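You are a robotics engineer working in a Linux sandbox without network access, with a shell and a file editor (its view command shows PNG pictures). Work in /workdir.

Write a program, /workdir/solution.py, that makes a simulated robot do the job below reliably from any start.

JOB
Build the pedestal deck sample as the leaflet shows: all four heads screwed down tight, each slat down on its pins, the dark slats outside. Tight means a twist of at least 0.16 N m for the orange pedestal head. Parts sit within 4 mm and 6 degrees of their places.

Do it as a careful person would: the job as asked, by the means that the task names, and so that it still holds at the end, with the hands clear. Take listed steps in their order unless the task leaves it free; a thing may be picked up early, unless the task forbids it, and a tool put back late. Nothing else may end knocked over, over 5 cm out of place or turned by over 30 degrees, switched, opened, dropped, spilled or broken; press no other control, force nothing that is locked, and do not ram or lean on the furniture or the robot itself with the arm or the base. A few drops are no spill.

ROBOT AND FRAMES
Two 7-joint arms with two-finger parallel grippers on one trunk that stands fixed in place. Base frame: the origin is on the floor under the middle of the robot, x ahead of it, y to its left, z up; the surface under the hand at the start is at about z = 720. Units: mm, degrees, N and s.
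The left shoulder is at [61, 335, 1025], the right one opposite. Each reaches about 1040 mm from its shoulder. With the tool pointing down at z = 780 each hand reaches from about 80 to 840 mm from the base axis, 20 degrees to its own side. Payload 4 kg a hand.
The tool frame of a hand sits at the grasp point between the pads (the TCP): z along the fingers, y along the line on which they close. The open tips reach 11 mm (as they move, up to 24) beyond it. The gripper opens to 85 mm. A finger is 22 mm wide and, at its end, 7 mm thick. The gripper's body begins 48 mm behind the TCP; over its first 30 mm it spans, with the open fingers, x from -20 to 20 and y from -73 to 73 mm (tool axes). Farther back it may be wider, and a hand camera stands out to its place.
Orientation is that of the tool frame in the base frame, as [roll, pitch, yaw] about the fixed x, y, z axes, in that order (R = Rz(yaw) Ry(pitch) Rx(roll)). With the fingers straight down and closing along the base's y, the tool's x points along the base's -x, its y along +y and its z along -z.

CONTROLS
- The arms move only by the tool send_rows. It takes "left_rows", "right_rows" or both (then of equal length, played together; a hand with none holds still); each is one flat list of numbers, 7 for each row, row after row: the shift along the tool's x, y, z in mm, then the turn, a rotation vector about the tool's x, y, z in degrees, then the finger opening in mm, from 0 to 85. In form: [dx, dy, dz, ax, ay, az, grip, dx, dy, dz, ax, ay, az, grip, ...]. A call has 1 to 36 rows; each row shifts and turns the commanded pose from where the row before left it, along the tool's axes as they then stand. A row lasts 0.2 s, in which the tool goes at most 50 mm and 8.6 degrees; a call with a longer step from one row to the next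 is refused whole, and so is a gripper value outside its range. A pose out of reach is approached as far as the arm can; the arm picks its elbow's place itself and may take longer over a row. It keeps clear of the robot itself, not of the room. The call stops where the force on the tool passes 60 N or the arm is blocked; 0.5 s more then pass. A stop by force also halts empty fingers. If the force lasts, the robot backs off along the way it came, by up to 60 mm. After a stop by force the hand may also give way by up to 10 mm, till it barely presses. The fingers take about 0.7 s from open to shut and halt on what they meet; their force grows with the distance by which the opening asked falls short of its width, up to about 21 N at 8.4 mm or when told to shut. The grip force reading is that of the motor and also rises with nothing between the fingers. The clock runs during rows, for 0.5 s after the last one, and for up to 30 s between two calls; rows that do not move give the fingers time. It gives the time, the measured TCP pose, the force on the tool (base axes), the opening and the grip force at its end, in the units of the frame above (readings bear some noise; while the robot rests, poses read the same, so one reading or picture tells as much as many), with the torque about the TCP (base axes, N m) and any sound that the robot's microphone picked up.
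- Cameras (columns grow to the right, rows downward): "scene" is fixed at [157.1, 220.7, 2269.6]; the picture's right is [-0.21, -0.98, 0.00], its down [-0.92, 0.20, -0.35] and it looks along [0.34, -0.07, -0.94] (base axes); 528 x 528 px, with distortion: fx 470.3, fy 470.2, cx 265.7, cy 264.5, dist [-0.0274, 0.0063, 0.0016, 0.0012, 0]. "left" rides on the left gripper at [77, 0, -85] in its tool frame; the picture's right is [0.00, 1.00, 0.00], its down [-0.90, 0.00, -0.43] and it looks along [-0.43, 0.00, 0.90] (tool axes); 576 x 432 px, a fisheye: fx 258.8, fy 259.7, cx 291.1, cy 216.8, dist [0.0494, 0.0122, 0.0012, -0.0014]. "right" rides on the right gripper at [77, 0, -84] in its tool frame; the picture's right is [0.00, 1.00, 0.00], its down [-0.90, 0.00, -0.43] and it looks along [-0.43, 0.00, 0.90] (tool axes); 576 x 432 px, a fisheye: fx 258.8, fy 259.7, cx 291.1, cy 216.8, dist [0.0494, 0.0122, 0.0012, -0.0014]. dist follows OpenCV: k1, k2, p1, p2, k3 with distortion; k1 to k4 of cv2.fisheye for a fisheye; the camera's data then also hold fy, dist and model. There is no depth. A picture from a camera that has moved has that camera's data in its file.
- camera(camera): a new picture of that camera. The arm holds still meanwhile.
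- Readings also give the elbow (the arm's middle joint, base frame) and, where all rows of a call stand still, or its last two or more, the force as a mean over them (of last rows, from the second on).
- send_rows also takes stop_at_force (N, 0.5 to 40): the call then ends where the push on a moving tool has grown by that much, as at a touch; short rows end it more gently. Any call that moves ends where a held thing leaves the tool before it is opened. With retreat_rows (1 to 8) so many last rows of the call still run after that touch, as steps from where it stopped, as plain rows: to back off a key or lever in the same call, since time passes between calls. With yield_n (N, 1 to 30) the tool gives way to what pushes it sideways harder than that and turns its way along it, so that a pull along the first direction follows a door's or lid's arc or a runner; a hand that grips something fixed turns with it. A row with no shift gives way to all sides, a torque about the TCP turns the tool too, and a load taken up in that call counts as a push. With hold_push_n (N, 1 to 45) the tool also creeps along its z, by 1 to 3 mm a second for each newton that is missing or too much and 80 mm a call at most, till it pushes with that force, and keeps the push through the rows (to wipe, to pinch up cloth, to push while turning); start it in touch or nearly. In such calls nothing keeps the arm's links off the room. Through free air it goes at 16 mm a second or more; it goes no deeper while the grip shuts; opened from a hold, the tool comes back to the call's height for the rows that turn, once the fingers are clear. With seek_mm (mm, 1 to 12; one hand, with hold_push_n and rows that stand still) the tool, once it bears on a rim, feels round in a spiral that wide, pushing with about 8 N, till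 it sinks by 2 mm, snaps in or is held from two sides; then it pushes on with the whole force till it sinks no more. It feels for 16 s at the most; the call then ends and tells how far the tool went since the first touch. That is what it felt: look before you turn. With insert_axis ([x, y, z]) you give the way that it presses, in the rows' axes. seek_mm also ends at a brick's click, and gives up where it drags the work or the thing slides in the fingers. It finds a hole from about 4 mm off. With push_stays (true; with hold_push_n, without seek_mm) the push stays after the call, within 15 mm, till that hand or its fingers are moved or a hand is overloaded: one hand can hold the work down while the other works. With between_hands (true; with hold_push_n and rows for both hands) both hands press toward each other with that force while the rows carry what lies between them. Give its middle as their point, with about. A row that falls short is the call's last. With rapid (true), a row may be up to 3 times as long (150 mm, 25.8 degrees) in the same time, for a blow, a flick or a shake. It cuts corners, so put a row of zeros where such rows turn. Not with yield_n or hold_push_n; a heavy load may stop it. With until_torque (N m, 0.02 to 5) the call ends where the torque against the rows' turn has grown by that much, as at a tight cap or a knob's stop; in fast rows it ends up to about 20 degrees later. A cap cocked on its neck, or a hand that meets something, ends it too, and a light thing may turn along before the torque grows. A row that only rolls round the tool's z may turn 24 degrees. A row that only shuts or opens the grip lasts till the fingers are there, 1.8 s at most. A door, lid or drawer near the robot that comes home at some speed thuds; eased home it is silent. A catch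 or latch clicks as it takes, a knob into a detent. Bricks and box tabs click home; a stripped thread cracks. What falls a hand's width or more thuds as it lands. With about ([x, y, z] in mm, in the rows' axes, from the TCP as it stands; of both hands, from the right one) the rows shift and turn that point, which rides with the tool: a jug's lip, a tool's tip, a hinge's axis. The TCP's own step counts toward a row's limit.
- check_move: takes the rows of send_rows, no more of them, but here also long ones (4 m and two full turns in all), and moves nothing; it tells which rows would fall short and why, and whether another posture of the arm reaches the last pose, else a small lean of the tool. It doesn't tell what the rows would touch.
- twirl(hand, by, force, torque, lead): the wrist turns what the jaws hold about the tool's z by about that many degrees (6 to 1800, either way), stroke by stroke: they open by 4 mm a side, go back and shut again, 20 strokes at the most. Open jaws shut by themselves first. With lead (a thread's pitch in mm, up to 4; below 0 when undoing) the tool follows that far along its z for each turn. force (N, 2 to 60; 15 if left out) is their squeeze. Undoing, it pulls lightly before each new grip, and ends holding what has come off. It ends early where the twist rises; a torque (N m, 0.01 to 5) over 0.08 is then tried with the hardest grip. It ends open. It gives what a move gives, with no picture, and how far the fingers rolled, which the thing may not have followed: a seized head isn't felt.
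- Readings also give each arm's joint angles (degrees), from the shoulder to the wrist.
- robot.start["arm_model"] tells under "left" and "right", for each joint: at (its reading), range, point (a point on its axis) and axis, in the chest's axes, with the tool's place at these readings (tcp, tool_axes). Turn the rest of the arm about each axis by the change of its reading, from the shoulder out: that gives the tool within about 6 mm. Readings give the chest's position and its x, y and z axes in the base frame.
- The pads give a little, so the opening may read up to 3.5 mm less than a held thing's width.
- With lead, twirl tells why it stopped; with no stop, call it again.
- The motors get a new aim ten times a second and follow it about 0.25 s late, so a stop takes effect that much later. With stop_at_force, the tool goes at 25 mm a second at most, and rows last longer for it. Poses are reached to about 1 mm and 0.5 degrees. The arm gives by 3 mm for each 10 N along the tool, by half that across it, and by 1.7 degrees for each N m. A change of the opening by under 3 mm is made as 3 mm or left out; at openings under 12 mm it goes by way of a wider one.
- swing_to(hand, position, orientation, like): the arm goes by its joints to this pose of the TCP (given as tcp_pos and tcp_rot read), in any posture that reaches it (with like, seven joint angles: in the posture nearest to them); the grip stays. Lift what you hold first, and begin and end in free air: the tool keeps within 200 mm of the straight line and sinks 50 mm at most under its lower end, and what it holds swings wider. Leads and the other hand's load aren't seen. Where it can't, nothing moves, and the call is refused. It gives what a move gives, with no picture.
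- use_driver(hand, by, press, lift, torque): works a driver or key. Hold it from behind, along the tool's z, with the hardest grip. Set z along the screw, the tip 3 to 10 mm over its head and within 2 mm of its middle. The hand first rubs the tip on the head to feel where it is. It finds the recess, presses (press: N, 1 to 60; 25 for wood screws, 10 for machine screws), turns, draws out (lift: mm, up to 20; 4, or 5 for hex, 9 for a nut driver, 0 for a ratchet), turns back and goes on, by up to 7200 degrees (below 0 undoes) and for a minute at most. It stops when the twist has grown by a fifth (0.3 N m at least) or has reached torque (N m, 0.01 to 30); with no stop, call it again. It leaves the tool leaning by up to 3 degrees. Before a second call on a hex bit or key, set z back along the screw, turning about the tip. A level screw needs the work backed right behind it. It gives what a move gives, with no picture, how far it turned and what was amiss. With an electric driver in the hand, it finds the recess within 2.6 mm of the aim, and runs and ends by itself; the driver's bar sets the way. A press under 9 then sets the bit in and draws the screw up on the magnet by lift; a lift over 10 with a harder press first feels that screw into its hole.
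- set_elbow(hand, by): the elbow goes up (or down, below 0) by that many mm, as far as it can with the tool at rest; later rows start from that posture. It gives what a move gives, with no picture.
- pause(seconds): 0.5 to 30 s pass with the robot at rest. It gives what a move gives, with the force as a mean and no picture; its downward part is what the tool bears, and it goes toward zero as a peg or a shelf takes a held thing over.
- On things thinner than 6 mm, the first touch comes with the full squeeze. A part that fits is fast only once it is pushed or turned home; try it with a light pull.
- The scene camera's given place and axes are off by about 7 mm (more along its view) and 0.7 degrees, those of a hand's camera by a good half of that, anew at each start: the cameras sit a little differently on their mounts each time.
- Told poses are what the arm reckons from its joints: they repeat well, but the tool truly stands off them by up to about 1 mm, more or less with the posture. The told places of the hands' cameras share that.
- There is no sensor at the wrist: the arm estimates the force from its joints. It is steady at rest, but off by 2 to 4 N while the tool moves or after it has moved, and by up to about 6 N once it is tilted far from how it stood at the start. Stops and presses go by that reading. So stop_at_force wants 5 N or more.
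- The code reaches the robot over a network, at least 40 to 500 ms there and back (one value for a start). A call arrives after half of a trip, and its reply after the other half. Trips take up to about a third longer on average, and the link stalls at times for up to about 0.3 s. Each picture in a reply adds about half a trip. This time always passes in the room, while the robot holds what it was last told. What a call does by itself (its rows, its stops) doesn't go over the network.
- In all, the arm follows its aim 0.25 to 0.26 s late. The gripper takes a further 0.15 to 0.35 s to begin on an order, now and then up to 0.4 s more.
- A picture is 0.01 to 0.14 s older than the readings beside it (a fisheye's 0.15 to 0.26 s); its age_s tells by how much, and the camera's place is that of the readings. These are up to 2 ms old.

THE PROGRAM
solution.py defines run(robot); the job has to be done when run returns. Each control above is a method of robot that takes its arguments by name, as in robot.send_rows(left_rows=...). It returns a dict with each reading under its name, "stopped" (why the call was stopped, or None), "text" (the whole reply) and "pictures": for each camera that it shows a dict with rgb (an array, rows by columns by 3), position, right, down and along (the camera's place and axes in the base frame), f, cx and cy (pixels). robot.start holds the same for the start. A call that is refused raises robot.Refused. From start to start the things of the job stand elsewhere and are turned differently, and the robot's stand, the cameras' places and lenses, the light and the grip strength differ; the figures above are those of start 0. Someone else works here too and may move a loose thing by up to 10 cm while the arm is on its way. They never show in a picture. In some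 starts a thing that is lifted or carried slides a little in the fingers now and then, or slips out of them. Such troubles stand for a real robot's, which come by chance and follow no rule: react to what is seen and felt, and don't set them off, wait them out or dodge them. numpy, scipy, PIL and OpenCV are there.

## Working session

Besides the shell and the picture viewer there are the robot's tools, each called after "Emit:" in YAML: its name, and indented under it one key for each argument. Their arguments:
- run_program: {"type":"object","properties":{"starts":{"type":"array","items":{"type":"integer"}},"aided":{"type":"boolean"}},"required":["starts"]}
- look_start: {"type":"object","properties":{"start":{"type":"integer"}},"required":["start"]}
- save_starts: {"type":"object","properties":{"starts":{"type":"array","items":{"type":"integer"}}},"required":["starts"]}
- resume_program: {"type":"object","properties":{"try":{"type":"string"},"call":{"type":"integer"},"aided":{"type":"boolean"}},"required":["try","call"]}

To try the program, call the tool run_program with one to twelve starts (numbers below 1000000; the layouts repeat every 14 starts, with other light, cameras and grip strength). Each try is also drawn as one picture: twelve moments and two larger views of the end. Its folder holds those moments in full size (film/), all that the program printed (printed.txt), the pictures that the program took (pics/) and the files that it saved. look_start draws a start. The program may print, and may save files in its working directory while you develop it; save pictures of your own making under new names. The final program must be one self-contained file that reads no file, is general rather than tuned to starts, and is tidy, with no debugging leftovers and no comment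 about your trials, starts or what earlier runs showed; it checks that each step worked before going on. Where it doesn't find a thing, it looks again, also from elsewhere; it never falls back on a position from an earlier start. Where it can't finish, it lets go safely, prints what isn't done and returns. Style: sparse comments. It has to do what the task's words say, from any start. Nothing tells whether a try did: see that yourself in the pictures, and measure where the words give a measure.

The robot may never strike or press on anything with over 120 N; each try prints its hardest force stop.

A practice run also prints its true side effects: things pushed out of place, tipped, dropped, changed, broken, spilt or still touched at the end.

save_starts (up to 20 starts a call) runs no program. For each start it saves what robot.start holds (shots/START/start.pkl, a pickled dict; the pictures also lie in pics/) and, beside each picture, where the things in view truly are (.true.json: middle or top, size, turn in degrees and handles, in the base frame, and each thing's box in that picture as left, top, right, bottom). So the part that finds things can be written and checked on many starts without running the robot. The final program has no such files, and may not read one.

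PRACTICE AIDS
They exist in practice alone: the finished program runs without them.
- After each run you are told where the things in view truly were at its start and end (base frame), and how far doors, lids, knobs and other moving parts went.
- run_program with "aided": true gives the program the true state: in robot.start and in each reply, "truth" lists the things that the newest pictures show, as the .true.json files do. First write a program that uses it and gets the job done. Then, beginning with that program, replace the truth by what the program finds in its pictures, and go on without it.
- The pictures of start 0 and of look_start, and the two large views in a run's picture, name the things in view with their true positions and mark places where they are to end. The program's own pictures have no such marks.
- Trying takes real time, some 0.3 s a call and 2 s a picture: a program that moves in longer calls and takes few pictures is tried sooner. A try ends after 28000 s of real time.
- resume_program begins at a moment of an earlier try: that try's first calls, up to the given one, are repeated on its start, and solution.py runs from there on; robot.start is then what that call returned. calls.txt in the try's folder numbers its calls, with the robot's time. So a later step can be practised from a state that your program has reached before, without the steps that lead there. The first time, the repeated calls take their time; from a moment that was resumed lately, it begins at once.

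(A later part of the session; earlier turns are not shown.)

```bash
cd /workdir; cat src/d_terrain.py src/e_find.py
```

```text
# ---------------------------------------------------------------- heights

class Terrain:
    """The height of all that stands on the table, in cells of 1 mm."""
    CORNER, SIZE = np.array([150, -800]), np.array([1050, 1850])

    def __init__(self, things):
        self.table = next(thing.pose[2, 3] for thing in things if thing.kind == 'board')
        heights = np.full(self.SIZE, self.table, np.float32)
        for thing in things:
            pose = shift(*-self.CORNER) @ thing.pose
            for corners, planes in thing.solid.pieces:
                corners, planes = apply(pose, corners), planes @ inv(pose)
                low, high = (np.clip(v, 0, self.SIZE).astype(int) for v in (corners.min(0)[:2], corners.max(0)[:2] + 2))
                x, y = np.arange(low[0], high[0], dtype=np.float32)[:, None], np.arange(low[1], high[1], dtype=np.float32)
                top = np.zeros(high - low, np.float32)
                if top.size:
                    outline = cv2.convexHull(np.round((corners[:, :2] - low)[:, ::-1] * 16).astype(np.int32))
                    cv2.fillConvexPoly(top, outline, corners[:, 2].max(), shift=4)
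                    for a, b, c, d in planes[planes[:, 2] > .2].tolist():
                        np.minimum(top, -(a * x + d + b * y) / c, out=top)
                    window = heights[low[0]:high[0], low[1]:high[1]]
                    np.maximum(window, top, out=window)
        self.maps = {0: heights}

    def under(self, points, margin=0):
        if margin not in self.maps:
            self.maps[margin] = cv2.dilate(self.maps[0], np.ones((2 * margin + 1,) * 2))
        cells = np.clip(points[..., :2] - self.CORNER + .5, 0, self.SIZE - 1).astype(int)
        return self.maps[margin][cells[..., 0], cells[..., 1]]

    def rise(self, poses, points, margin):
        """How far each pose must go up for its points to be clear; below zero where there is room to spare."""
        world = points @ poses[:, :3, :3].transpose(0, 2, 1) + poses[:, None, :3, 3]
        return (self.under(world, margin) - world[..., 2]).max(1)

    def bears(self, part):
        return self.rise(part.pose[None], part.solid.skin(4.), 0)[0] > -14

    def tippings(self, part):
        """Poses in which the part would rest about here, if it does not stay as it is."""
        poses, middle = [part.pose], apply(inv(part.pose), part.middle)
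        for bias in np.vstack([ring(0, 0, 1), apply(turn(z=45), ring(8, 0, 4))]):
            pose = part.pose
            for _ in range(4):
                points, pivot = apply(pose, part.solid.skin(3. if part.kind in DISCS else 6.)), apply(pose, middle)
                planes = ConvexHull(np.c_[(points - pivot)[:, :2], self.under(points) - points[:, 2]]).equations
                planes = planes[planes[:, 2] > .7]
                plane = planes[(-(planes[:, :3] @ bias + planes[:, 3]) / planes[:, 2]).argmin()] if len(planes) else None
                if plane is None:
                    break
                pose = shift(z=-plane[3] / plane[2]) @ about(pivot, turn(*swing(plane[:3]))) @ pose
                if plane[2] > .9999:
                    break
            if all(lean(pose @ inv(other)) > 2.5 or apart(pose, other) > 4 for other in poses):
                poses.append(pose)
        return poses[1:]


# ---------------------------------------------------------------- finding things

SEEN = .42


def overhead(views, value, xs, ys, z, unseen):
    """The mean of value(view, points) over the views, on the level plane at z."""
    points = grid(xs, ys, [z])
    total, count = np.full(len(points), .1 * unseen), np.full(len(points), .1)
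    for view in views:
        steep = unit(view.pose[:3, 3] - points)[:, 2]
        seen = steep > .4
        seen[seen] = view.shows(points[seen])
        total[seen] += 4 * steep[seen] ** 3 * value(view, points[seen])
        count[seen] += 4 * steep[seen] ** 3
    return (total / count).astype(np.float32).reshape(len(xs), len(ys))


def find_paver(views, z):
    """By the dark feet of its four pedestals."""
    xs, ys, cells = np.arange(300., 1200, 5), np.arange(-600., 1000, 5), np.arange(-135., 136, 5)
    dark = overhead(views, lambda v, at: np.median(v.tints[..., 2]) - sample(v.tints, v.pixels(at))[:, 2], xs, ys, z + 18, 0)
    size, guesses = (len(cells),) * 2, []
    contrast = np.sqrt(cv2.blur(dark ** 2, size) - cv2.blur(dark, size) ** 2 + .01)
    for yaw in range(-88, 89, 4):
        feet = (SHAPES['paver'].distance(apply(turn(z=-yaw), grid(cells, cells, [14]))) < 0).reshape(size)
        match = cv2.filter2D(dark, -1, (feet - feet.mean()) / feet.std()) / contrast
        i, j = np.unravel_index(match.argmax(), match.shape)
        guesses.append((match[i, j], xs[i], ys[j], yaw))
    _, x, y, yaw = max(guesses)
    paver = Thing('paver', shift(x, y, z) @ turn(z=yaw))
    best = best_views(paver, views, 1)
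    align([paver], best, (10, 10, 6, .01, .01, 4))
    return paver if edge_support(paver, best).min() > .5 else None


def find_board(views, paver):
    board = Thing('board', paver.pose @ shift(z=-BOARD[2]))
    xs, ys = np.arange(-400., 401, 4), np.arange(-900., 901, 4)
    points = apply(paver.pose, grid(xs, ys, [0]))
    wood = np.max([view.looks_like('board', points) * view.shows(points) * (unit(view.pose[:3, 3] - points)[:, 2] > .7)
                   for view in views], 0)
    table = np.max([view.looks_like('table', points) * view.shows(points) for view in views], 0)
    match = cv2.blur((wood - 2 * table + .3).reshape(len(xs), -1), (BOARD[1::-1] / 4).astype(int).tolist())
    i, j = np.unravel_index(match.argmax(), match.shape)
    board.pose = board.pose @ shift(xs[i], ys[j])
    align([board], views, (8, 8, .01, .01, .01, 1), [paver])
    return board


def stances(kind, tumbled):
    """The ways in which a part can rest on a level surface, each with the turns about the vertical that differ."""
    if kind == 'pad':
        ways = [(0, 1), (90, 180)]
    elif kind == 'head':
        ways = [(0, 1), (90, 360), (139, 360)]
    else:
        ways = [(0, 180), (90, 360), (180, 180)] if kind in ('joist', 'rim') else [(0, 180), (90, 180)]
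    for roll, period in ways if tumbled else ways[:1]:
        solid = SHAPES[kind]
        x, y, _ = apply(turn(x=roll), solid.filling(4.).mean(0))
        pose = shift(-x, -y, -apply(turn(x=roll), solid.corners)[:, 2].min()) @ turn(x=roll)
        yield pose, np.arange(0, period, 15 if kind in DISCS else 3)


def guesses(kind, views, xs, ys, level, stance, yaws):
    """Poses at which the colours on two level planes match the part's sections, with their merits."""
    solid, cell = SHAPES[kind], xs[1] - xs[0]
    inner = apply(stance, solid.filling(4.))
    cells = np.arange(-(n := int((np.abs(inner[:, :2]).max() + 14) / cell)), n + 1) * cell
    layers = []
    for z in np.percentile(inner[:, 2], [95] if kind == 'joist' else [5, 95]):
        inside = (solid.distance(apply(inv(stance), grid(cells, cells, [z]))) < 0).astype(np.float32).reshape(len(cells), -1)
        around = cv2.dilate(inside, cv2.getStructuringElement(cv2.MORPH_ELLIPSE, (9, 9))) - inside
        layers.append((overhead(views, lambda view, at: view.looks_like(kind, at), xs, ys, level + z, .3),
                       inside / inside.sum() - .7 * around / around.sum()))
    matches = np.array([np.mean([cv2.filter2D(odds, -1, cv2.warpAffine(mask, cv2.getRotationMatrix2D((n, n), float(yaw), 1),
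                                                                       mask.shape), borderType=cv2.BORDER_CONSTANT)
                                 for odds, mask in layers], 0) for yaw in yaws])
    best = matches.max(0)
    for i, j in np.argwhere((best == cv2.dilate(best, np.ones((13, 13)))) & (best > .15)):
        yield best[i, j], shift(xs[i], ys[j], level) @ turn(z=yaws[matches[:, i, j].argmax()]) @ stance


def overlaps(thing, others):
    points = apply(thing.pose, thing.solid.filling(4.)[::7])
    return any((other.solid.distance(apply(inv(other.pose), points)) < -1.5).mean() > (.4 if other.kind == 'paver' else .15)
               for other in others if other is not thing)


def refine(part, views, others, terrain):
    """Fits the part as it lies, level or tipped over an edge beneath it. Gives the support."""
    views, results = best_views(part, views), []

    def attempt(pose, tipped):
        part.pose = pose
        align([part], views, (5, 5, .8, 1.5, 1.5, 4) if tipped else (5, 5, .6, .2, .2, 4), others, shift(*part.middle))
        results.append((support(part, views, others) * (not overlaps(part, others)) - .02 * tipped, part.pose, tipped))
        merit, part.pose, tipped = max(results, key=lambda result: result[0])
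        return merit, tipped

    merit, tipped = attempt(part.pose, False)
    for _ in range(2):
        for pose in terrain.tippings(part) if merit > .12 else ():
            merit, tipped = attempt(pose, True)
        if merit < .62 and part.kind not in DISCS and edge_support(part, views, others)[1] > .35:
            for pose in [part.pose @ shift(along) for along in (8, -8, 16, -16, 26, -26)]:
                merit, tipped = attempt(pose, tipped) if merit < .62 else (merit, tipped)
        elif not tipped:
            break
    return merit


def best_fit(part, views, others, starts, sigma, frame=None):
    """Fits the part from one start after another, till one is well borne out. Gives the support."""
    results = []
    for part.pose in starts:
        align([part], views, sigma, others, frame)
        results.append((support(part, views, others) - .03 * bool(results), part.pose))
        if results[-1][0] > .72:
            break
    merit, part.pose = max(results, key=lambda result: result[0])
    return merit


def seek(kind, count, views, others, low, high, levels, tumbled=False):
    """Up to count parts of a kind, besides the known things, between two corners of the table."""
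    xs, ys = (np.arange(a, b, 2.5) for a, b in zip(low[:2], high[:2]))
    ranked = sorted((guess for level in levels for stance in stances(kind, tumbled)
                     for guess in guesses(kind, views, xs, ys, level, *stance)), key=lambda guess: -guess[0])
    terrain, tried, found = Terrain(others), [], []
    for _, pose in ranked:
        part = Thing(kind, pose)
        sure = [other for merit, other in tried if merit > .75 and not tumbled]
        if len(sure) >= count or len(tried) >= count + (14 if tumbled else 5):
            break
        if not overlaps(part, others + sure) and terrain.bears(part):
            tried.append((refine(part, views, others + sure, terrain), part))
    for merit, part in sorted(tried, key=lambda result: -result[0]):
        if merit > SEEN and len(found) < count and not overlaps(part, found):
            found.append(part)
    return found
```

```bash
cd /workdir; cat src/f_arm.py src/g_plan.py
```

```text
# ---------------------------------------------------------------- arms

WRIST = 309.5
REACH = 725.
OPEN = 85.


class Arm:
    """Keeps the measured pose, and the commanded one (aim) from which the rows go on."""

    def __init__(self, robot, name):
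        self.robot, self.name = robot, name
        model = robot.start['arm_model'][name]
        self.shoulder = np.add(robot.start['chest position'], [*model['point'][0][:2], model['point'][1][2]])
        self.roll_sign = -np.sign(np.dot(model['axis'][6], model['tool_axes'][2]))
        self.rest = shift(*self.shoulder) @ shift(240, 40 * np.sign(self.shoulder[1]), -10) @ DOWN
        self.grip, self.load, self.hold, self.width = OPEN, None, None, 0.
        self.read(robot.start)
        self.aim = self.pose
        self.camera = Camera(robot.start['pictures'][name], self.pose)

    def read(self, reply):
        self.pose = shift(*reply[self.name + '_tcp_pos'])
        self.pose[:3, :3] = Rotation.from_euler('xyz', reply[self.name + '_tcp_rot'], degrees=True).as_matrix()
        self.gap, self.twist = reply[self.name + '_finger_gap'], reply[self.name + '_torque'][2]
        self.roll = self.roll_sign * reply[self.name + '_joint angles'][6]
        if self.load:
            self.load.pose = self.pose @ self.hold
        return reply['stopped']

    def send(self, poses, **options):
        """Plays one row for each pose. Gives the reason if they were stopped."""
        for first in range(0, len(poses), 36):
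            way = [self.aim, *poses[first:first + 36]]
            steps = [inv(a) @ b for a, b in zip(way, way[1:])]
            rows = [round(float(v), 5) for T in steps for v in (*T[:3, 3], *rotvec(T), self.grip)]
            stopped = self.read(self.robot.send_rows(**{self.name + '_rows': rows}, **options))
            self.aim = self.pose if stopped or not self.is_at(way[-1]) else way[-1]
            if self.load and (self.gap < self.width - 6 or 'left the tool' in (stopped or '')):
                part, self.load = self.load, None
                raise Slipped(part)
            if stopped:
                return stopped
        return None

    def is_at(self, pose):
        return apart(self.pose, pose) < 7 and np.linalg.norm(rotvec(inv(self.pose) @ pose)) < 4

    def stretch(self, poses):
        """From the shoulder to the wrist."""
        return poses[..., :3, 3] - WRIST * poses[..., :3, 2] - self.shoulder

    def bearing(self, point):
        return np.degrees(np.arctan2(point[1] - self.shoulder[1], point[0] - self.shoulder[0]))

    def coordinates(self, pose, roll=0.):
        """Position, lean and twist; of the equal twists, the one that the wrist takes near this roll."""
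        tilt = swing(-pose[:3, 2])
        near = self.bearing(self.shoulder + self.stretch(pose)) + roll
        return np.r_[pose[:3, 3], tilt, near + wrap(heading(turn(*-tilt) @ pose) - near)]

    def route(self, goals, step=45.):
        poses, a = [], self.coordinates(self.aim, self.roll)
        for goal in goals:
            way = self.coordinates(goal) - a
            if abs(wrap(way[6])) < 15:
                way[6] = wrap(way[6])
            n = int(max(np.linalg.norm(way[:3]) / step, (np.linalg.norm(way[3:6]) + abs(way[6])) / 8.4)) + 1
            poses += [shift(*c[:3]) @ turn(*c[3:6]) @ turn(z=c[6]) @ DOWN for c in np.linspace(a, a + way, n + 1)[1:]]
            a = a + way
        return poses

    def strain(self, poses, slack=0.):
        """How awkward each of these poses is; infinite where the arm cannot take it."""
        stretch = self.stretch(poses)
        length = np.maximum(np.linalg.norm(stretch, axis=1), np.linalg.norm(stretch + 16 * UP, axis=1))
        ahead, aside, along = np.einsum('ni,nij->jn', unit(stretch), poses[:, :3, :3])
        roll, tilt = np.abs(np.degrees(np.arctan2(aside, ahead))), np.degrees(np.arccos(np.clip(-poses[:, 2, 2], -1, 1)))
        able = (length < REACH + slack) & (length > 330) & (roll < 125 + slack) & (along > -.4) & (along < .9) & (tilt < 56 + slack)
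        return np.where(able, (roll / 150) ** 2 + (tilt / 25) ** 2 + np.maximum(0, length - 705) / 40, np.inf)

    def drawn_in(self, pose):
        """The pose, moved level toward the shoulder until it is in reach."""
        stretch = self.stretch(pose)
        level = stretch * [1, 1, 0]
        excess = np.linalg.norm(level) - np.sqrt(max((REACH + 2) ** 2 - stretch[2] ** 2, 0))
        return shift(*-unit(level) * max(excess, 0)) @ pose

    def leaned(self, pose, pivot):
        """The pose, leaned about the pivot toward the shoulder until it is in reach."""
        axis = unit(np.cross(self.stretch(pose), UP))
        for angle in range(36):
            result = about(pivot, turn(*axis * angle)) @ pose
            if np.linalg.norm(self.stretch(result)) < REACH - 8:
                break
        return self.drawn_in(result)

    def vantage(self, point, roll, height, tilt=0.):
        """A pose from which the camera has a good view of the point."""
        twist = self.bearing(point) + roll
        return self.leaned(shift(*point) @ turn(z=twist) @ shift(-25, 0, height) @ DOWN @ turn(y=tilt), point)

    def move(self, *goals):
        poses = self.route(goals, 30. if self.load else 45.)
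        stopped = self.send(poses + poses[-1:])
        if stopped or not self.is_at(goals[-1]):
            raise Trouble(f'the {self.name} arm did not get there ({stopped or "out of reach"})')
        miss = inv(self.aim) @ self.pose
        self.aim = self.aim @ nudge(np.r_[miss[:3, 3], rotvec(miss)] / 4)

    def feel(self, *goals, force=8., step=4.):
        """Moves gently. Tells whether a touch stopped the hand."""
        poses = self.route(goals, step)
        return bool(self.send(poses + poses[-1:], stop_at_force=force))

        if opening != self.grip:
            self.grip = opening
            self.send([self.aim] * 2)

    def look(self):
        return View(self.robot.camera(camera=self.name)['pictures'][self.name], self.camera, self.pose, self.gap)


# ---------------------------------------------------------------- choosing grips

# A grip: the tool's pose in the part's frame, the part's width there, the opening, and how far it may sit higher.
Grip = collections.namedtuple('Grip', 'pose width opening spare cost')
# One way to take a grip: the part's pose, turned as its symmetry allows, and how far the hand is raised to be clear.
Choice = collections.namedtuple('Choice', 'cost grip twist rise')
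NO_CHOICE = Choice(np.inf, None, None, 0.)
# From how far over its seat a part may be let go, and from how far over it the seat guides it.
DROP = dict(head=3., pad=6., joist=6., rim=4., sand=14., walnut=14.)
ENTRY = dict(head=9., pad=21., joist=13., rim=13., sand=10., walnut=10.)


@functools.lru_cache(None)
def grips(kind):
    """Rims and slats are held off their middle, so that the camera sees one end."""
    tilts = np.arange(-30, 53, 7.5)
    if kind == 'head':
        ways = [(53, (0, 0, 16), 10, tilt, 0, 8, 0) for tilt in tilts]
    elif kind == 'pad':
        ways = [(48, (0, 0, 4), 4.5, tilt, x, 5, abs(x) / 25) for tilt in tilts for x in (-5, 0, 5)]
    elif kind == 'joist':
        ways = [(30, (x, 0, 16), 10, tilt, 0, 12, abs(x) / 8) for tilt in tilts[1:-1] for x in (-14, 0, 14)]
    elif kind == 'rim':
        ways = [(12, (x, 0, 36), 11, tilt, 0, 10, (30 - x) / 20) for tilt in tilts[1:-2] for x in (30, 0)]
    else:
        ways = [(48, (x, 0, 12), 9, tilt, 0, 9, (30 - x) / 20) for tilt in tilts[1:-1] for x in (30, 0, -30)]
        ways += [(48, (28, 0, 16), 3.5, 0, 0, 1, .5)]
    return [Grip(shift(*point) @ DOWN @ turn(y=tilt) @ shift(x, 0, depth - tip(width)), width, width + play, spare, cost + extra)
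            for width, point, depth, tilt, x, spare, cost in ways for play, extra in ((16, 0), (7, .8))]


@functools.lru_cache(None)
def hand_points(width, opening):
    """Points on the fingers and on the rest of the hand, over their way from one gap to another."""
    shapes = [hand_shape(gap) for gap in sorted({width, (width + opening) // 2, opening})]
    fingers = np.vstack([shape[0].skin(4.) for shape in shapes])
    mounts = Solid().box((55, 100), (-20, 20), (-125, -75)).box((-65, -40), (-25, 25), (-160, -95))
    mounts.box((0, 95), (-48, 48), (-175, -145)).piece(np.vstack([ring(42, -100, 8), ring(60, -330, 8)]))
    return fingers[fingers[:, 2] > -8], np.vstack([shapes[-1][1].skin(12.), mounts.skin(18.)])


def cheapest(choices):
    return min(choices, key=lambda choice: choice.cost, default=NO_CHOICE)


@functools.lru_cache(None)
def symmetries(kind, leaning=False):
    """Rims and slats may lean as they enter, which brings the far seats into reach."""
    leans = range(-19, 20) if leaning and kind in ('rim', 'sand', 'walnut') else (0,)
    return np.array([turn(x=a) @ turn(z=b) for a in leans for b in range(0, 360, 15 if kind in DISCS else 180)])


def choose(arm, pose, twists, grip, terrain, spare, slack=0.):
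    """The best of the twists for an arm to have this grip on a part at this pose."""
    tools = pose @ twists @ grip.pose
    change = (3 - np.einsum('ij,nij->n', arm.pose[:3, :3], tools[:, :3, :3])).clip(0) ** .25
    costs = arm.strain(tools, slack) + grip.cost + 30 * np.abs(twists[:, 1, 2]) + change * (.8 if arm.load else .1)
    able = np.isfinite(costs)
    if not able.any():
        return NO_CHOICE
    tools, twists, (fingers, body) = tools[able], twists[able], hand_points(grip.width, grip.opening)
    rise = np.maximum(terrain.rise(tools, fingers, 1) + .7, terrain.rise(tools, body, 9) + 5).clip(min=0)
    tight = terrain.rise(tools, fingers, 5) > rise + 2
    costs = np.where(rise <= spare, costs[able] + 2 * (rise / spare) ** 2 + tight, np.inf)
    best = costs.argmin()
    return Choice(costs[best], grip, twists[best], rise[best])


def choose_pick(arm, kind, pose, terrain, onward):
    """The best pick, where onward lists the grips that will do, each with the cost of what follows."""
    best = NO_CHOICE
    for extra, grip in sorted(onward, key=lambda item: item[0]):
        if extra + grip.cost < best.cost:
            choice = choose(arm, pose, symmetries(kind), grip, terrain, grip.spare)
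            best = cheapest([best, choice._replace(cost=choice.cost + extra)])
    return best


def free_spots(kind, board, terrain, arms, start):
    """Clear places on the board for a part, the handiest for these arms first."""
    cells = grid(*(spread(35 - size / 2, size / 2 - 35, 18) for size in BOARD[:2]), [BOARD[2]])
    spots = np.array([board.pose @ shift(*cell) @ turn(z=yaw) for cell in cells for yaw in ((0,) if kind in DISCS else (0, 90))])
    skin = SHAPES[kind].skin(8.)
    room = [terrain.rise(spots, skin[skin[:, 2] < 1], margin) < .5 for margin in (9, 25)]
    edge = (BOARD[:2] / 2 - np.abs((inv(board.pose) @ spots)[:, :2, 3])).min(1)
    costs = np.linalg.norm(spots[:, :3, 3] - start, axis=1) / 300 + 1.5 * ~room[1] + np.maximum(0, 80 - edge) / 50
    for arm in arms:
        costs += np.maximum(0, np.linalg.norm((spots[:, :3, 3] - arm.shoulder)[:, :2], axis=1) - 700) / 70
    return [(costs[i], spots[i]) for i in np.argsort(costs) if room[0][i]]
```

```bash
cd /workdir; cat src/h_job.py
```

```text
# ---------------------------------------------------------------- the job

TABLE = 720.
LEAD = 4.
TIGHT = .2
# Heights of the parts' undersides over that of the paver.
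HEAD_LOOSE, HEAD_TIGHT, PAD_SEAT, JOIST_SEAT = 37., 25., 55., 63.
STUDS = [(x, y) for x in (STUD_X, -STUD_X) for y in (STUD_Y, -STUD_Y)]
STEPS = ([('head', x, y) for x, y in STUDS] + [('pad', x, y) for x, y in STUDS]
         + [('joist', 0, y) for y in (STUD_Y, -STUD_Y)] + [('rim', x, 0) for x in (SLOT, -SLOT)]
         + [('sand', x, 0) for x in (PINS[2], PINS[1])] + [('walnut', x, 0) for x in (PINS[3], PINS[0])])
# Where each arm looks from: the point in the paver's frame, the wrist's roll, the height and the tilt.
STATIONS = dict(left=[(0, 0, -135, 170, 0), (0, 0, -55, 150, -15), (0, 0, 35, 150, 10), (0, 0, 125, 150, -20),
                      (-15, 330, 80, 210, 0), (-15, 490, 0, 190, 0)],
                right=[(-20, -430, 150, 210, 0), (0, -450, 70, 200, 0), (40, -430, -10, 200, 0), (-40, -460, -90, 200, 0),
                       (-20, -210, -100, 180, 0), (-40, -120, -25, 170, 0)])


def raised(pose, by):
    return shift(z=by) @ pose


def backed_off(tool, by):
    """Up by so much, in the plane between the pads."""
    way = UP - tool[2, 1] * tool[:3, 1]
    return shift(*way * by / way[2]) @ tool


class Job:
    def __init__(self, robot):
        self.robot = robot
        self.arms = self.left, self.right = Arm(robot, 'left'), Arm(robot, 'right')
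        self.board = self.paver = self.room = None
        self.loose, self.placed, self.lost, self.racks = [], {}, [], []

    # ------------------------------------------------------------ what is where

    def things(self, but=None):
        return [thing for thing in [self.board, self.paver, *self.placed.values(), *self.loose] if thing is not but]

    def terrain(self, but=None):
        return Terrain(self.things(but) + self.racks + [self.room])

    def seat(self, step):
        kind, x, y = step
        if kind in ('head', 'pad', 'joist'):
            return self.paver.pose @ shift(x, y, dict(head=HEAD_LOOSE, pad=PAD_SEAT, joist=JOIST_SEAT)[kind])
        a, b = (apply(self.placed['joist', 0, side].pose, (x, 0, 0)) for side in (-STUD_Y, STUD_Y))
        z = self.paver.pose[2, 3] + JOIST_SEAT + (.5 if kind == 'rim' else 28)
        return shift(*(a + b)[:2] / 2, z) @ turn(z=np.degrees(np.arctan2(*(b - a)[1::-1])))

    def survey(self):
        views = [View(self.robot.start['pictures'][arm.name], arm.camera, arm.pose, arm.gap) for arm in self.arms]
        for y in (200, 450, -50, None):
            self.paver = find_paver(views, TABLE + BOARD[2])
            if self.paver:
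                break
            if y is None:
                raise Trouble('the paver was not found')
            self.left.move(self.left.vantage((680, y, TABLE), -90, 260))
            views = [self.left.look()]
        views = {arm: [] for arm in self.arms}
        for arm in self.arms:
            for pose in self.stations(arm):
                arm.move(pose)
                views[arm].append(arm.look())
            arm.move(arm.rest)
        left, right = views.values()
        calibrate(left[:4], [self.paver], [(9, 9, 9, .01, .01, 2)])
        calibrate(right, [copy.copy(self.paver)], [(.1, .1, .1, .01, .01, .02)])
        learn_plywood(self.paver, left)
        learn_plywood(self.paver, right)
        self.board = find_board(left + right, self.paver)
        self.room = Thing('room', self.board.pose)
        calibrate(right, [copy.copy(self.paver), copy.copy(self.board)], [(1, 1, .7, .01, .01, .2), (1.5, 3, .7, .01, .01, .2)])
        self.take_stock(left + right, COUNTS)
        self.racks = [Thing('rack', part.pose) for part in self.loose if part.kind == 'rim']

    def stations(self, arm):
        return [arm.vantage(apply(self.paver.pose, (x, y, 0)), *way) for x, y, *way in STATIONS[arm.name]]

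    def missing(self, kind):
        return COUNTS[kind] - sum(thing.kind == kind for thing in self.things())

    def take_stock(self, views, kinds, near=None, tumbled=False):
        corners = apply(self.board.pose, self.board.solid.corners)
        low, high = corners.min(0) - 120, corners.max(0) + (220, 80, 0)
        for kind in kinds:
            if near is not None:
                low, high = (near + side * (190 if kind in DISCS else 290) for side in (-1, 1))
            levels = self.paver.pose[2, 3] + np.array([-11, 0, 14, 30, 48, 66, 92, 112] if tumbled else [0])
            if self.missing(kind):
                self.loose += seek(kind, self.missing(kind), views, self.things(), low, high, levels, tumbled)

    def search(self, kind, near=None):
        """Looks for a part round where it was last, and then all over the table."""
        if near is not None:
            near = np.r_[near[:2], self.paver.pose[2, 3]]
            arm = min(self.arms, key=lambda a: np.linalg.norm(a.shoulder - near) + 150 * (apart(a.pose, a.rest) < 10))
            views = []
            for roll in (0, -70, 70):
                self.travel(arm, arm.vantage(near, roll, 200))
                views.append(arm.look())
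                if roll:
                    self.take_stock(views, [kind], near, tumbled=roll > 0)
                if not self.missing(kind):
                    return
        views = []
        for arm in self.arms:
            for pose in self.stations(arm)[1:]:
                self.travel(arm, arm.drawn_in(raised(pose, 30)))
                views.append(arm.look())
        for tumbled in (False, True):
            self.take_stock(views, [kind], tumbled=tumbled)

    def lose(self, part):
        self.loose = [other for other in self.loose if other is not part]
        self.lost.append(part)

    def track_deck(self, view, others):
        """Takes up the small error that the arm's poses have in its present posture."""
        deck = [self.paver, *self.placed.values()]
        align(deck, [view], (1, 1, .3, .01, .01, .3), others, reaches=(7, 4, 2.5, 2))
        for joist in deck:
            if joist.kind == 'joist':
                align([joist], [view], (.4, .4, .01, .01, .01, .3), others, reaches=(3, 2))

    # ------------------------------------------------------------ moving parts

    def travel(self, arm, goal):
        """Goes over everything to the goal, once the other arm is out of the way."""
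        for other in self.arms:
            if other is not arm and goal is not arm.rest and apart(other.pose, other.rest) > 10:
                self.travel(other, other.rest)
        way = np.array([arm.pose] + arm.route([goal], 20))
        points = np.vstack(hand_points(round(arm.gap), max(round(arm.gap), round(arm.grip))))
        if arm.load:
            points = np.vstack([points, apply(arm.hold, arm.load.solid.skin(8.))])
        lowest = (points @ way[:, 2, :3].T + way[:, 2, 3]).min(0)
        rise = np.max([Terrain(self.things(arm.load)).rise(way, points, 22) + 18, self.paver.pose[2, 3] + 60 - lowest,
                       Terrain([self.board, self.room]).rise(way, points, 9) + 5], axis=0)
        top = (way[:, 2, 3] + rise)[rise > 0].max(initial=0)
        if top > self.paver.pose[2, 3] + 380:
            raise Trouble('there is no free way')
        arm.move(*(arm.drawn_in(raised(T, top - T[2, 3])) for T in (arm.pose, goal) if T[2, 3] < top), goal)

    def still_there(self, part, view, sigma):
        before, others = part.pose, self.things(part)
        tilt = 2 if lean(part.pose) > 2.5 else .3
        if best_fit(part, [view], others, [before], (sigma, sigma, .5, tilt, tilt, sigma / 2), shift(*part.middle)) < SEEN:
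            part.pose = before
            return False
        return True

    def pick(self, arm, part, choice):
        def tool():
            return raised(part.pose @ choice.twist @ grip.pose, choice.rise)

        grip, planned = choice.grip, part.pose
        arm.grip = grip.opening
        hover = arm.drawn_in(backed_off(tool(), 65))
        self.travel(arm, hover)
        view = arm.look()
        if not self.still_there(part, view, 3):
            self.lose(part)
            raise Trouble(f'a {part.kind} is not where it was')
        if apart(planned, part.pose) > 6:
            raise Trouble(f'a {part.kind} has shifted')
        choice = choose(arm, part.pose, choice.twist[None], grip, self.terrain(part), grip.spare + 1, slack=5)
        if choice.cost == np.inf:
            raise Trouble(f'there is no room to take a {part.kind}')
        arm.feel(arm.drawn_in(backed_off(tool(), 30)), tool(), step=5)
        if arm.pose[2, 3] > tool()[2, 3] + 2.5 or not self.still_there(part, arm.look(), 1):
            arm.move(hover)
            self.lose(part)
            raise Trouble(f'the fingers did not get round a {part.kind}')
        arm.set_grip(0)
        if not -5 < arm.gap - grip.width < 3:
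            self.let_go(arm, grip.opening)
            self.lose(part)
            raise Trouble(f'a {part.kind} was not gripped')
        hold = inv(arm.pose) @ part.pose @ choice.twist
        x, _, z = apply(hold, part.solid.filling(4.).mean(0))
        pitch = np.degrees(np.arctan2(-hold[2, 0], hold[0, 0]))
        arm.load, arm.hold = part, shift(x, 0, z) @ turn(y=pitch) @ DOWN @ shift(*-part.solid.filling(4.).mean(0))
        arm.width = arm.gap
        arm.feel(arm.drawn_in(raised(arm.pose, 16)), force=15, step=5)
        return grip

    def measure_hold(self, arm, view):
        """The part may have slid or swung between the pads."""
        part, pads = arm.load, arm.pose @ shift(z=tip(arm.gap) - 6)
        slides = sorted(grid((0, -9, 9, -18, 18), (0, 8), (0, -9, 9, -20, 20)).tolist(), key=np.linalg.norm)
        starts = [pads @ shift(x, 0, z) @ turn(y=pitch) @ inv(pads) @ part.pose for x, z, pitch in slides]
        if best_fit(part, [view], [], starts, (4, .6, 2, .7, 4, .5), pads) < SEEN:
            part.pose = arm.pose @ arm.hold
            raise Trouble(f'a {part.kind} does not sit in the fingers as it did')
        arm.hold = inv(arm.pose) @ part.pose

    def let_go(self, arm, opening, aside=(0, 0, 0)):
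        arm.load = None
        arm.set_grip(opening)
        clear = shift(*aside) @ arm.pose
        if np.linalg.norm(aside) > 1:
            clear = arm.leaned(clear, clear[:3, 3])
            arm.feel(clear, step=2)
        arm.move(*(arm.drawn_in(backed_off(clear, by)) for by in (12, 28, 55)))

    def set_down(self, arm, grip, spot):
        part, terrain = arm.load, self.terrain(arm.load)
        choice = choose(arm, spot, symmetries(part.kind), grip._replace(pose=inv(arm.hold)), terrain, 7, slack=3)
        if choice.cost == np.inf:
            raise Trouble(f'a {part.kind} cannot be set down')
        self.travel(arm, arm.drawn_in(raised(spot @ choice.twist @ inv(arm.hold), 30)))
        self.measure_hold(arm, arm.look())
        tool = spot @ choice.twist @ inv(arm.hold)
        if not arm.feel(arm.drawn_in(raised(tool, 22)), raised(tool, 4), step=5):
            arm.feel(raised(tool, -.5), force=6, step=1.5)
        self.let_go(arm, grip.opening)

    def fetch(self, step):
        """Gets a part for this step into the left hand, by way of a free spot if it cannot be taken straight."""
        kind, seat = step[0], self.seat(step)
        parts = [part for part in self.loose if part.kind == kind]
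        parts = [part for part in parts if np.linalg.norm((part.middle - seat[:3, 3])[:2]) < 45] or parts
        terrains = {part: self.terrain(part) for part in parts}
        onward = [(choose(self.left, seat, symmetries(kind, True), grip, terrains[parts[0]], DROP[kind]).cost, grip)
                  for grip in grips(kind)]
        least = min(cost for cost, _ in onward)
        picks = {part: choose_pick(self.left, kind, part.pose, terrains[part], onward) for part in parts}
        part = min(parts, key=lambda p: picks[p].cost)
        relays = [self.plan_relay(p, terrains[p], onward) for p in parts] if picks[part].cost > least + 3 else []
        cost, arm, moved, choice, spot = min(relays, key=lambda relay: relay[0], default=(np.inf,) * 5)
        if cost < picks[part].cost:
            self.set_down(arm, self.pick(arm, moved, choice), spot)
            part = moved
            picks[part] = choose_pick(self.left, kind, part.pose, terrains[part], onward)
        if picks[part].cost == np.inf:
            raise Trouble(f'no way was found to take a {kind}')
        return self.pick(self.left, part, picks[part])

    def make_room(self, step):
        """Moves aside the parts that the hand could hardly get at once this step is done."""
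        kind = step[0]
        deck, coming = Thing('deck', self.paver.pose), Thing(kind, self.seat(step))
        for part in list(self.loose):
            if deck.solid.distance(apply(inv(deck.pose), [part.middle]))[0] < 110:
                others, any_grip = self.things(part) + [self.room], [(0, grip) for grip in grips(part.kind)]
                now, then = (choose_pick(self.left, part.kind, part.pose, Terrain(others + more), any_grip).cost
                             for more in ([], [coming]))
                if then > now + 1.6 and (part.kind != kind or sum(other.kind == kind for other in self.loose) > 1):
                    cost, arm, _, choice, spot = self.plan_relay(part, self.terrain(part), any_grip)
                    if cost < np.inf:
                        self.set_down(arm, self.pick(arm, part, choice), spot)

    def plan_relay(self, part, terrain, onward):
        best = np.inf, None, part, None, None
        later = Terrain(self.things(part) + self.racks + [self.room, Thing('deck', self.paver.pose)])
        for arm in self.arms:
            picks = sorted((choose(arm, part.pose, symmetries(part.kind), grip, terrain, grip.spare) for grip in grips(part.kind)),
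                           key=lambda choice: choice.cost)[:8]
            if picks[0].cost == np.inf:
                continue
            for extra, spot in free_spots(part.kind, self.board, later, {arm, self.left}, part.middle)[:36:5]:
                first = cheapest(pick._replace(cost=pick.cost + choose(arm, spot, symmetries(part.kind), pick.grip, terrain, 6).cost)
                                 for pick in picks if pick.grip)
                cost = 1 + extra / 2 + first.cost + choose_pick(self.left, part.kind, spot, later, onward).cost
                if cost < best[0]:
                    best = cost, arm, part, first, spot
        return best

    def insert(self, step, grip):
        arm, part, kind = self.left, self.left.load, step[0]
        terrain = self.terrain(part)

        def aim():
            seat = self.seat(step)
            choice = choose(arm, seat, symmetries(kind, True), grip._replace(pose=inv(arm.hold)), terrain, DROP[kind] + 1, 3)
            if choice.cost == np.inf:
                raise Trouble(f'a {kind} cannot be seated as it is held')
            return seat, seat @ choice.twist @ inv(arm.hold), choice.rise

        seat, tool, rise = aim()
        self.travel(arm, arm.drawn_in(raised(tool, ENTRY[kind] + 22)))
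        for dx, dy in ((0, 0), (0, 0), (0, 1.2), (0, -1.2), (1.2, 0), (-1.2, 0)):
            for _ in range(3):
                view = arm.look()
                self.measure_hold(arm, view)
                self.track_deck(view, self.things())
                before, (seat, tool, rise) = tool, aim()
                arm.feel(arm.drawn_in(raised(tool, ENTRY[kind] + 8)), step=5)
                if apart(before, tool) < 2.5 and np.linalg.norm(rotvec(inv(before) @ tool)) < 3:
                    break
            tool = raised(shift(*seat[:3, :3] @ (dx, dy, 0)) @ tool, rise + .5)
            arm.feel(arm.drawn_in(raised(tool, max(ENTRY[kind] + 3 - rise, 0))), tool, force=6, step=2)
            if part.pose[2, 3] - seat[2, 3] < max(ENTRY[kind] - 3.5, rise + 2):
                pads = apply(arm.pose, (0, 0, tip(arm.gap) - 8))
                upright = about(part.pose[:3, 3], turn(*-swing(part.pose[:3, 2])))
                return self.let_go(arm, grip.opening, (apply(upright, pads) - pads) * [1, 1, 0] * (kind == 'rim'))
            arm.move(arm.drawn_in(raised(arm.pose, 10)))
        raise Trouble(f'a {kind} did not go into its seat')

    def inspect(self, part, seat):
        """Gives how far the part stands over its seat and beside it."""
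        arm = self.left
        if part.kind not in DISCS:
            side = arm.pose[:3, 1] * [1, 1, 0]
            side *= -np.sign(side @ arm.stretch(arm.pose))
            arm.move(arm.drawn_in(shift(*side * (70 + side @ (seat[:3, 3] - arm.pose[:3, 3]))) @ arm.pose))
        view, others = arm.look(), self.things(part)
        part.pose = seat
        before = self.paver.pose
        self.track_deck(view, others + [part])
        seat = self.paver.pose @ inv(before) @ seat
        starts = [seat @ shift(z=z) @ turn(y=pitch) for z, pitch in ((0, 0), (5, 0), (11, 0), (5, 3.5), (5, -3.5))]
        if best_fit(part, [view], others, starts, (1.5, 1, 3, 3, 2, 1)) < SEEN:
            return np.inf, np.inf
        spots = np.zeros((1, 3)) if part.kind in DISCS else grid((-STUD_Y, STUD_Y), [0], [0])
        moves = apply(inv(seat) @ part.pose, spots) - spots
        return moves[:, 2].max() + 9 * (lean(part.pose) > 5), np.abs(moves[:, :2]).max()

    def press(self, part, seat):
        arm = self.left
        top = apply(part.pose, (0, 0, dict(head=30, joist=28).get(part.kind, part.solid.high[2])))
        arm.grip = 28 if part.kind in DISCS else 0
        twist = arm.bearing(top) + wrap(heading(seat) - arm.bearing(top), 180)
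        tool = arm.leaned(shift(*top) @ turn(z=twist) @ DOWN @ shift(z=-tip(arm.grip) - 8), top)
        self.travel(arm, arm.drawn_in(raised(tool, 25)))
        arm.feel(tool, raised(tool, seat[2, 3] - part.pose[2, 3] - (9 if part.kind == 'rim' else 14)), force=10, step=2)
        arm.move(arm.drawn_in(raised(tool, 45)))
        arm.set_grip(70)

    def fit_part(self, step):
        grip = self.fetch(step)
        part = self.left.load
        self.insert(step, grip)
        for presses in range(3):
            high, beside = self.inspect(part, self.seat(step))
            if high < 2.2 and beside < 3:
                self.loose.remove(part)
                self.placed[step] = part
                return
            if beside > 5 or presses == 2:
                break
            self.press(part, self.seat(step))
        self.lose(part)
        raise Trouble(f'a {part.kind} does not sit right')

    def screw(self, step):
        """Turns a head down stroke by stroke, slowly at the end, until it resists."""
        arm, head, stud = self.left, self.placed[step], self.paver.pose @ shift(*step[1:])

        def tool(roll, height):
            return stud @ turn(z=bearing + roll) @ shift(z=max(height, HEAD_TIGHT) + 17) @ DOWN @ turn(y=tilt) @ shift(z=-10)

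        bearing = arm.bearing(stud[:3, 3]) - heading(stud)
        for tilt in range(0, 32, 2):
            rolls = [roll for roll in range(0, 101, 20) if np.isfinite(arm.strain(tool(roll, HEAD_TIGHT)[None])[0])]
            if len(rolls) > 3:
                break
        else:
            raise Trouble('a head is out of reach')
        height, sweep = min(HEAD_LOOSE, (inv(stud) @ head.pose)[2, 3] + .5), rolls[-1]
        arm.grip = 68
        self.travel(arm, arm.drawn_in(raised(tool(sweep, height), 65)))
        if arm.feel(arm.drawn_in(raised(tool(sweep, height), 30)), tool(sweep, height), step=5):
            raise Trouble('the fingers did not get round a head')
        tight, stalls = False, 0
        while not tight and height > HEAD_TIGHT - 1.2 * LEAD:
            if (roll := self.roll(stud, bearing)) < 25 - sweep:
                arm.set_grip(68)
                arm.send([tool(r, height) for r in np.r_[np.arange(roll, sweep, 8.), sweep, sweep]])
            arm.set_grip(0)
            if abs(arm.gap - 52) > 4:
                break
            roll, free = self.roll(stud, bearing), (height - HEAD_TIGHT) / LEAD * 360 - 70
            angles = spread(0, min(free, roll + sweep), 7) if free > 25 else spread(0, roll + sweep, 3.5)
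            stopped = arm.send([tool(roll - a, height - a / 360 * LEAD) for a in angles + angles[0]], until_torque=1.7 * TIGHT)
            turned = roll - self.roll(stud, bearing)
            height -= turned / 360 * LEAD
            stalls = stalls + 1 if stopped and turned < 12 else 0
            if stopped:
                twist = arm.twist
                arm.set_grip(68)
                tight = arm.twist - twist > TIGHT or stalls > 2
        self.let_go(arm, 68)
        high, beside = self.inspect(head, stud @ shift(z=HEAD_TIGHT))
        if not tight or high > 2.2 or beside > 3:
            raise Trouble('a head is not screwed down')
        head.pose = self.paver.pose @ shift(*step[1:], HEAD_TIGHT)

    def roll(self, stud, bearing):
        side = (inv(stud) @ self.left.aim)[:3, 1]
        return wrap(np.degrees(np.arctan2(side[0], -side[1])) - bearing)

    # ------------------------------------------------------------ the whole

    def free_hands(self):
        """Puts down whatever is still held, and lifts the hands."""
        for arm in self.arms:
            if arm.load:
                part, terrain = arm.load, self.terrain(arm.load)
                grip = Grip(inv(arm.hold), round(arm.gap), round(arm.gap) + 14, 0, 0)
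                for _, spot in free_spots(part.kind, self.board, terrain, {arm, self.left}, part.middle)[:60:3]:
                    choice = choose(arm, spot, symmetries(part.kind), grip, terrain, 6)
                    if choice.cost < np.inf:
                        tool = spot @ choice.twist @ grip.pose
                        self.travel(arm, arm.drawn_in(raised(tool, 40)))
                        arm.feel(raised(tool, -2), force=6, step=2.5)
                        break
                else:
                    arm.feel(raised(arm.pose, self.board.pose[2, 3] - arm.pose[2, 3]), force=6)
                self.lose(part)
                self.let_go(arm, grip.opening)

    def do(self, step):
        for _ in range(8):
            try:
                self.free_hands()
                while self.lost:
                    part = self.lost.pop()
                    self.search(part.kind, part.middle)
                if step not in self.placed:
                    if not any(part.kind == step[0] for part in self.loose):
                        self.search(step[0])
                    if not any(part.kind == step[0] for part in self.loose):
                        raise Trouble(f'no {step[0]} was found')
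                    self.make_room(step)
                    self.fit_part(step)
                if step[0] == 'head':
                    self.screw(step)
                return True
            except (Trouble, self.robot.Refused) as trouble:
                print(f'Trying again: {trouble}.')
                if isinstance(trouble, Slipped):
                    self.lose(trouble.part)
        return False


def run(robot):
    job, todo = Job(robot), list(STEPS)
    job.survey()
    while todo and job.do(todo[0]):
        todo.pop(0)
    job.free_hands()
    for arm in job.arms:
        job.travel(arm, arm.rest)
    print('Not done: ' + ', '.join(kind for kind, _, _ in todo) if todo else 'The deck sample is built.')
```

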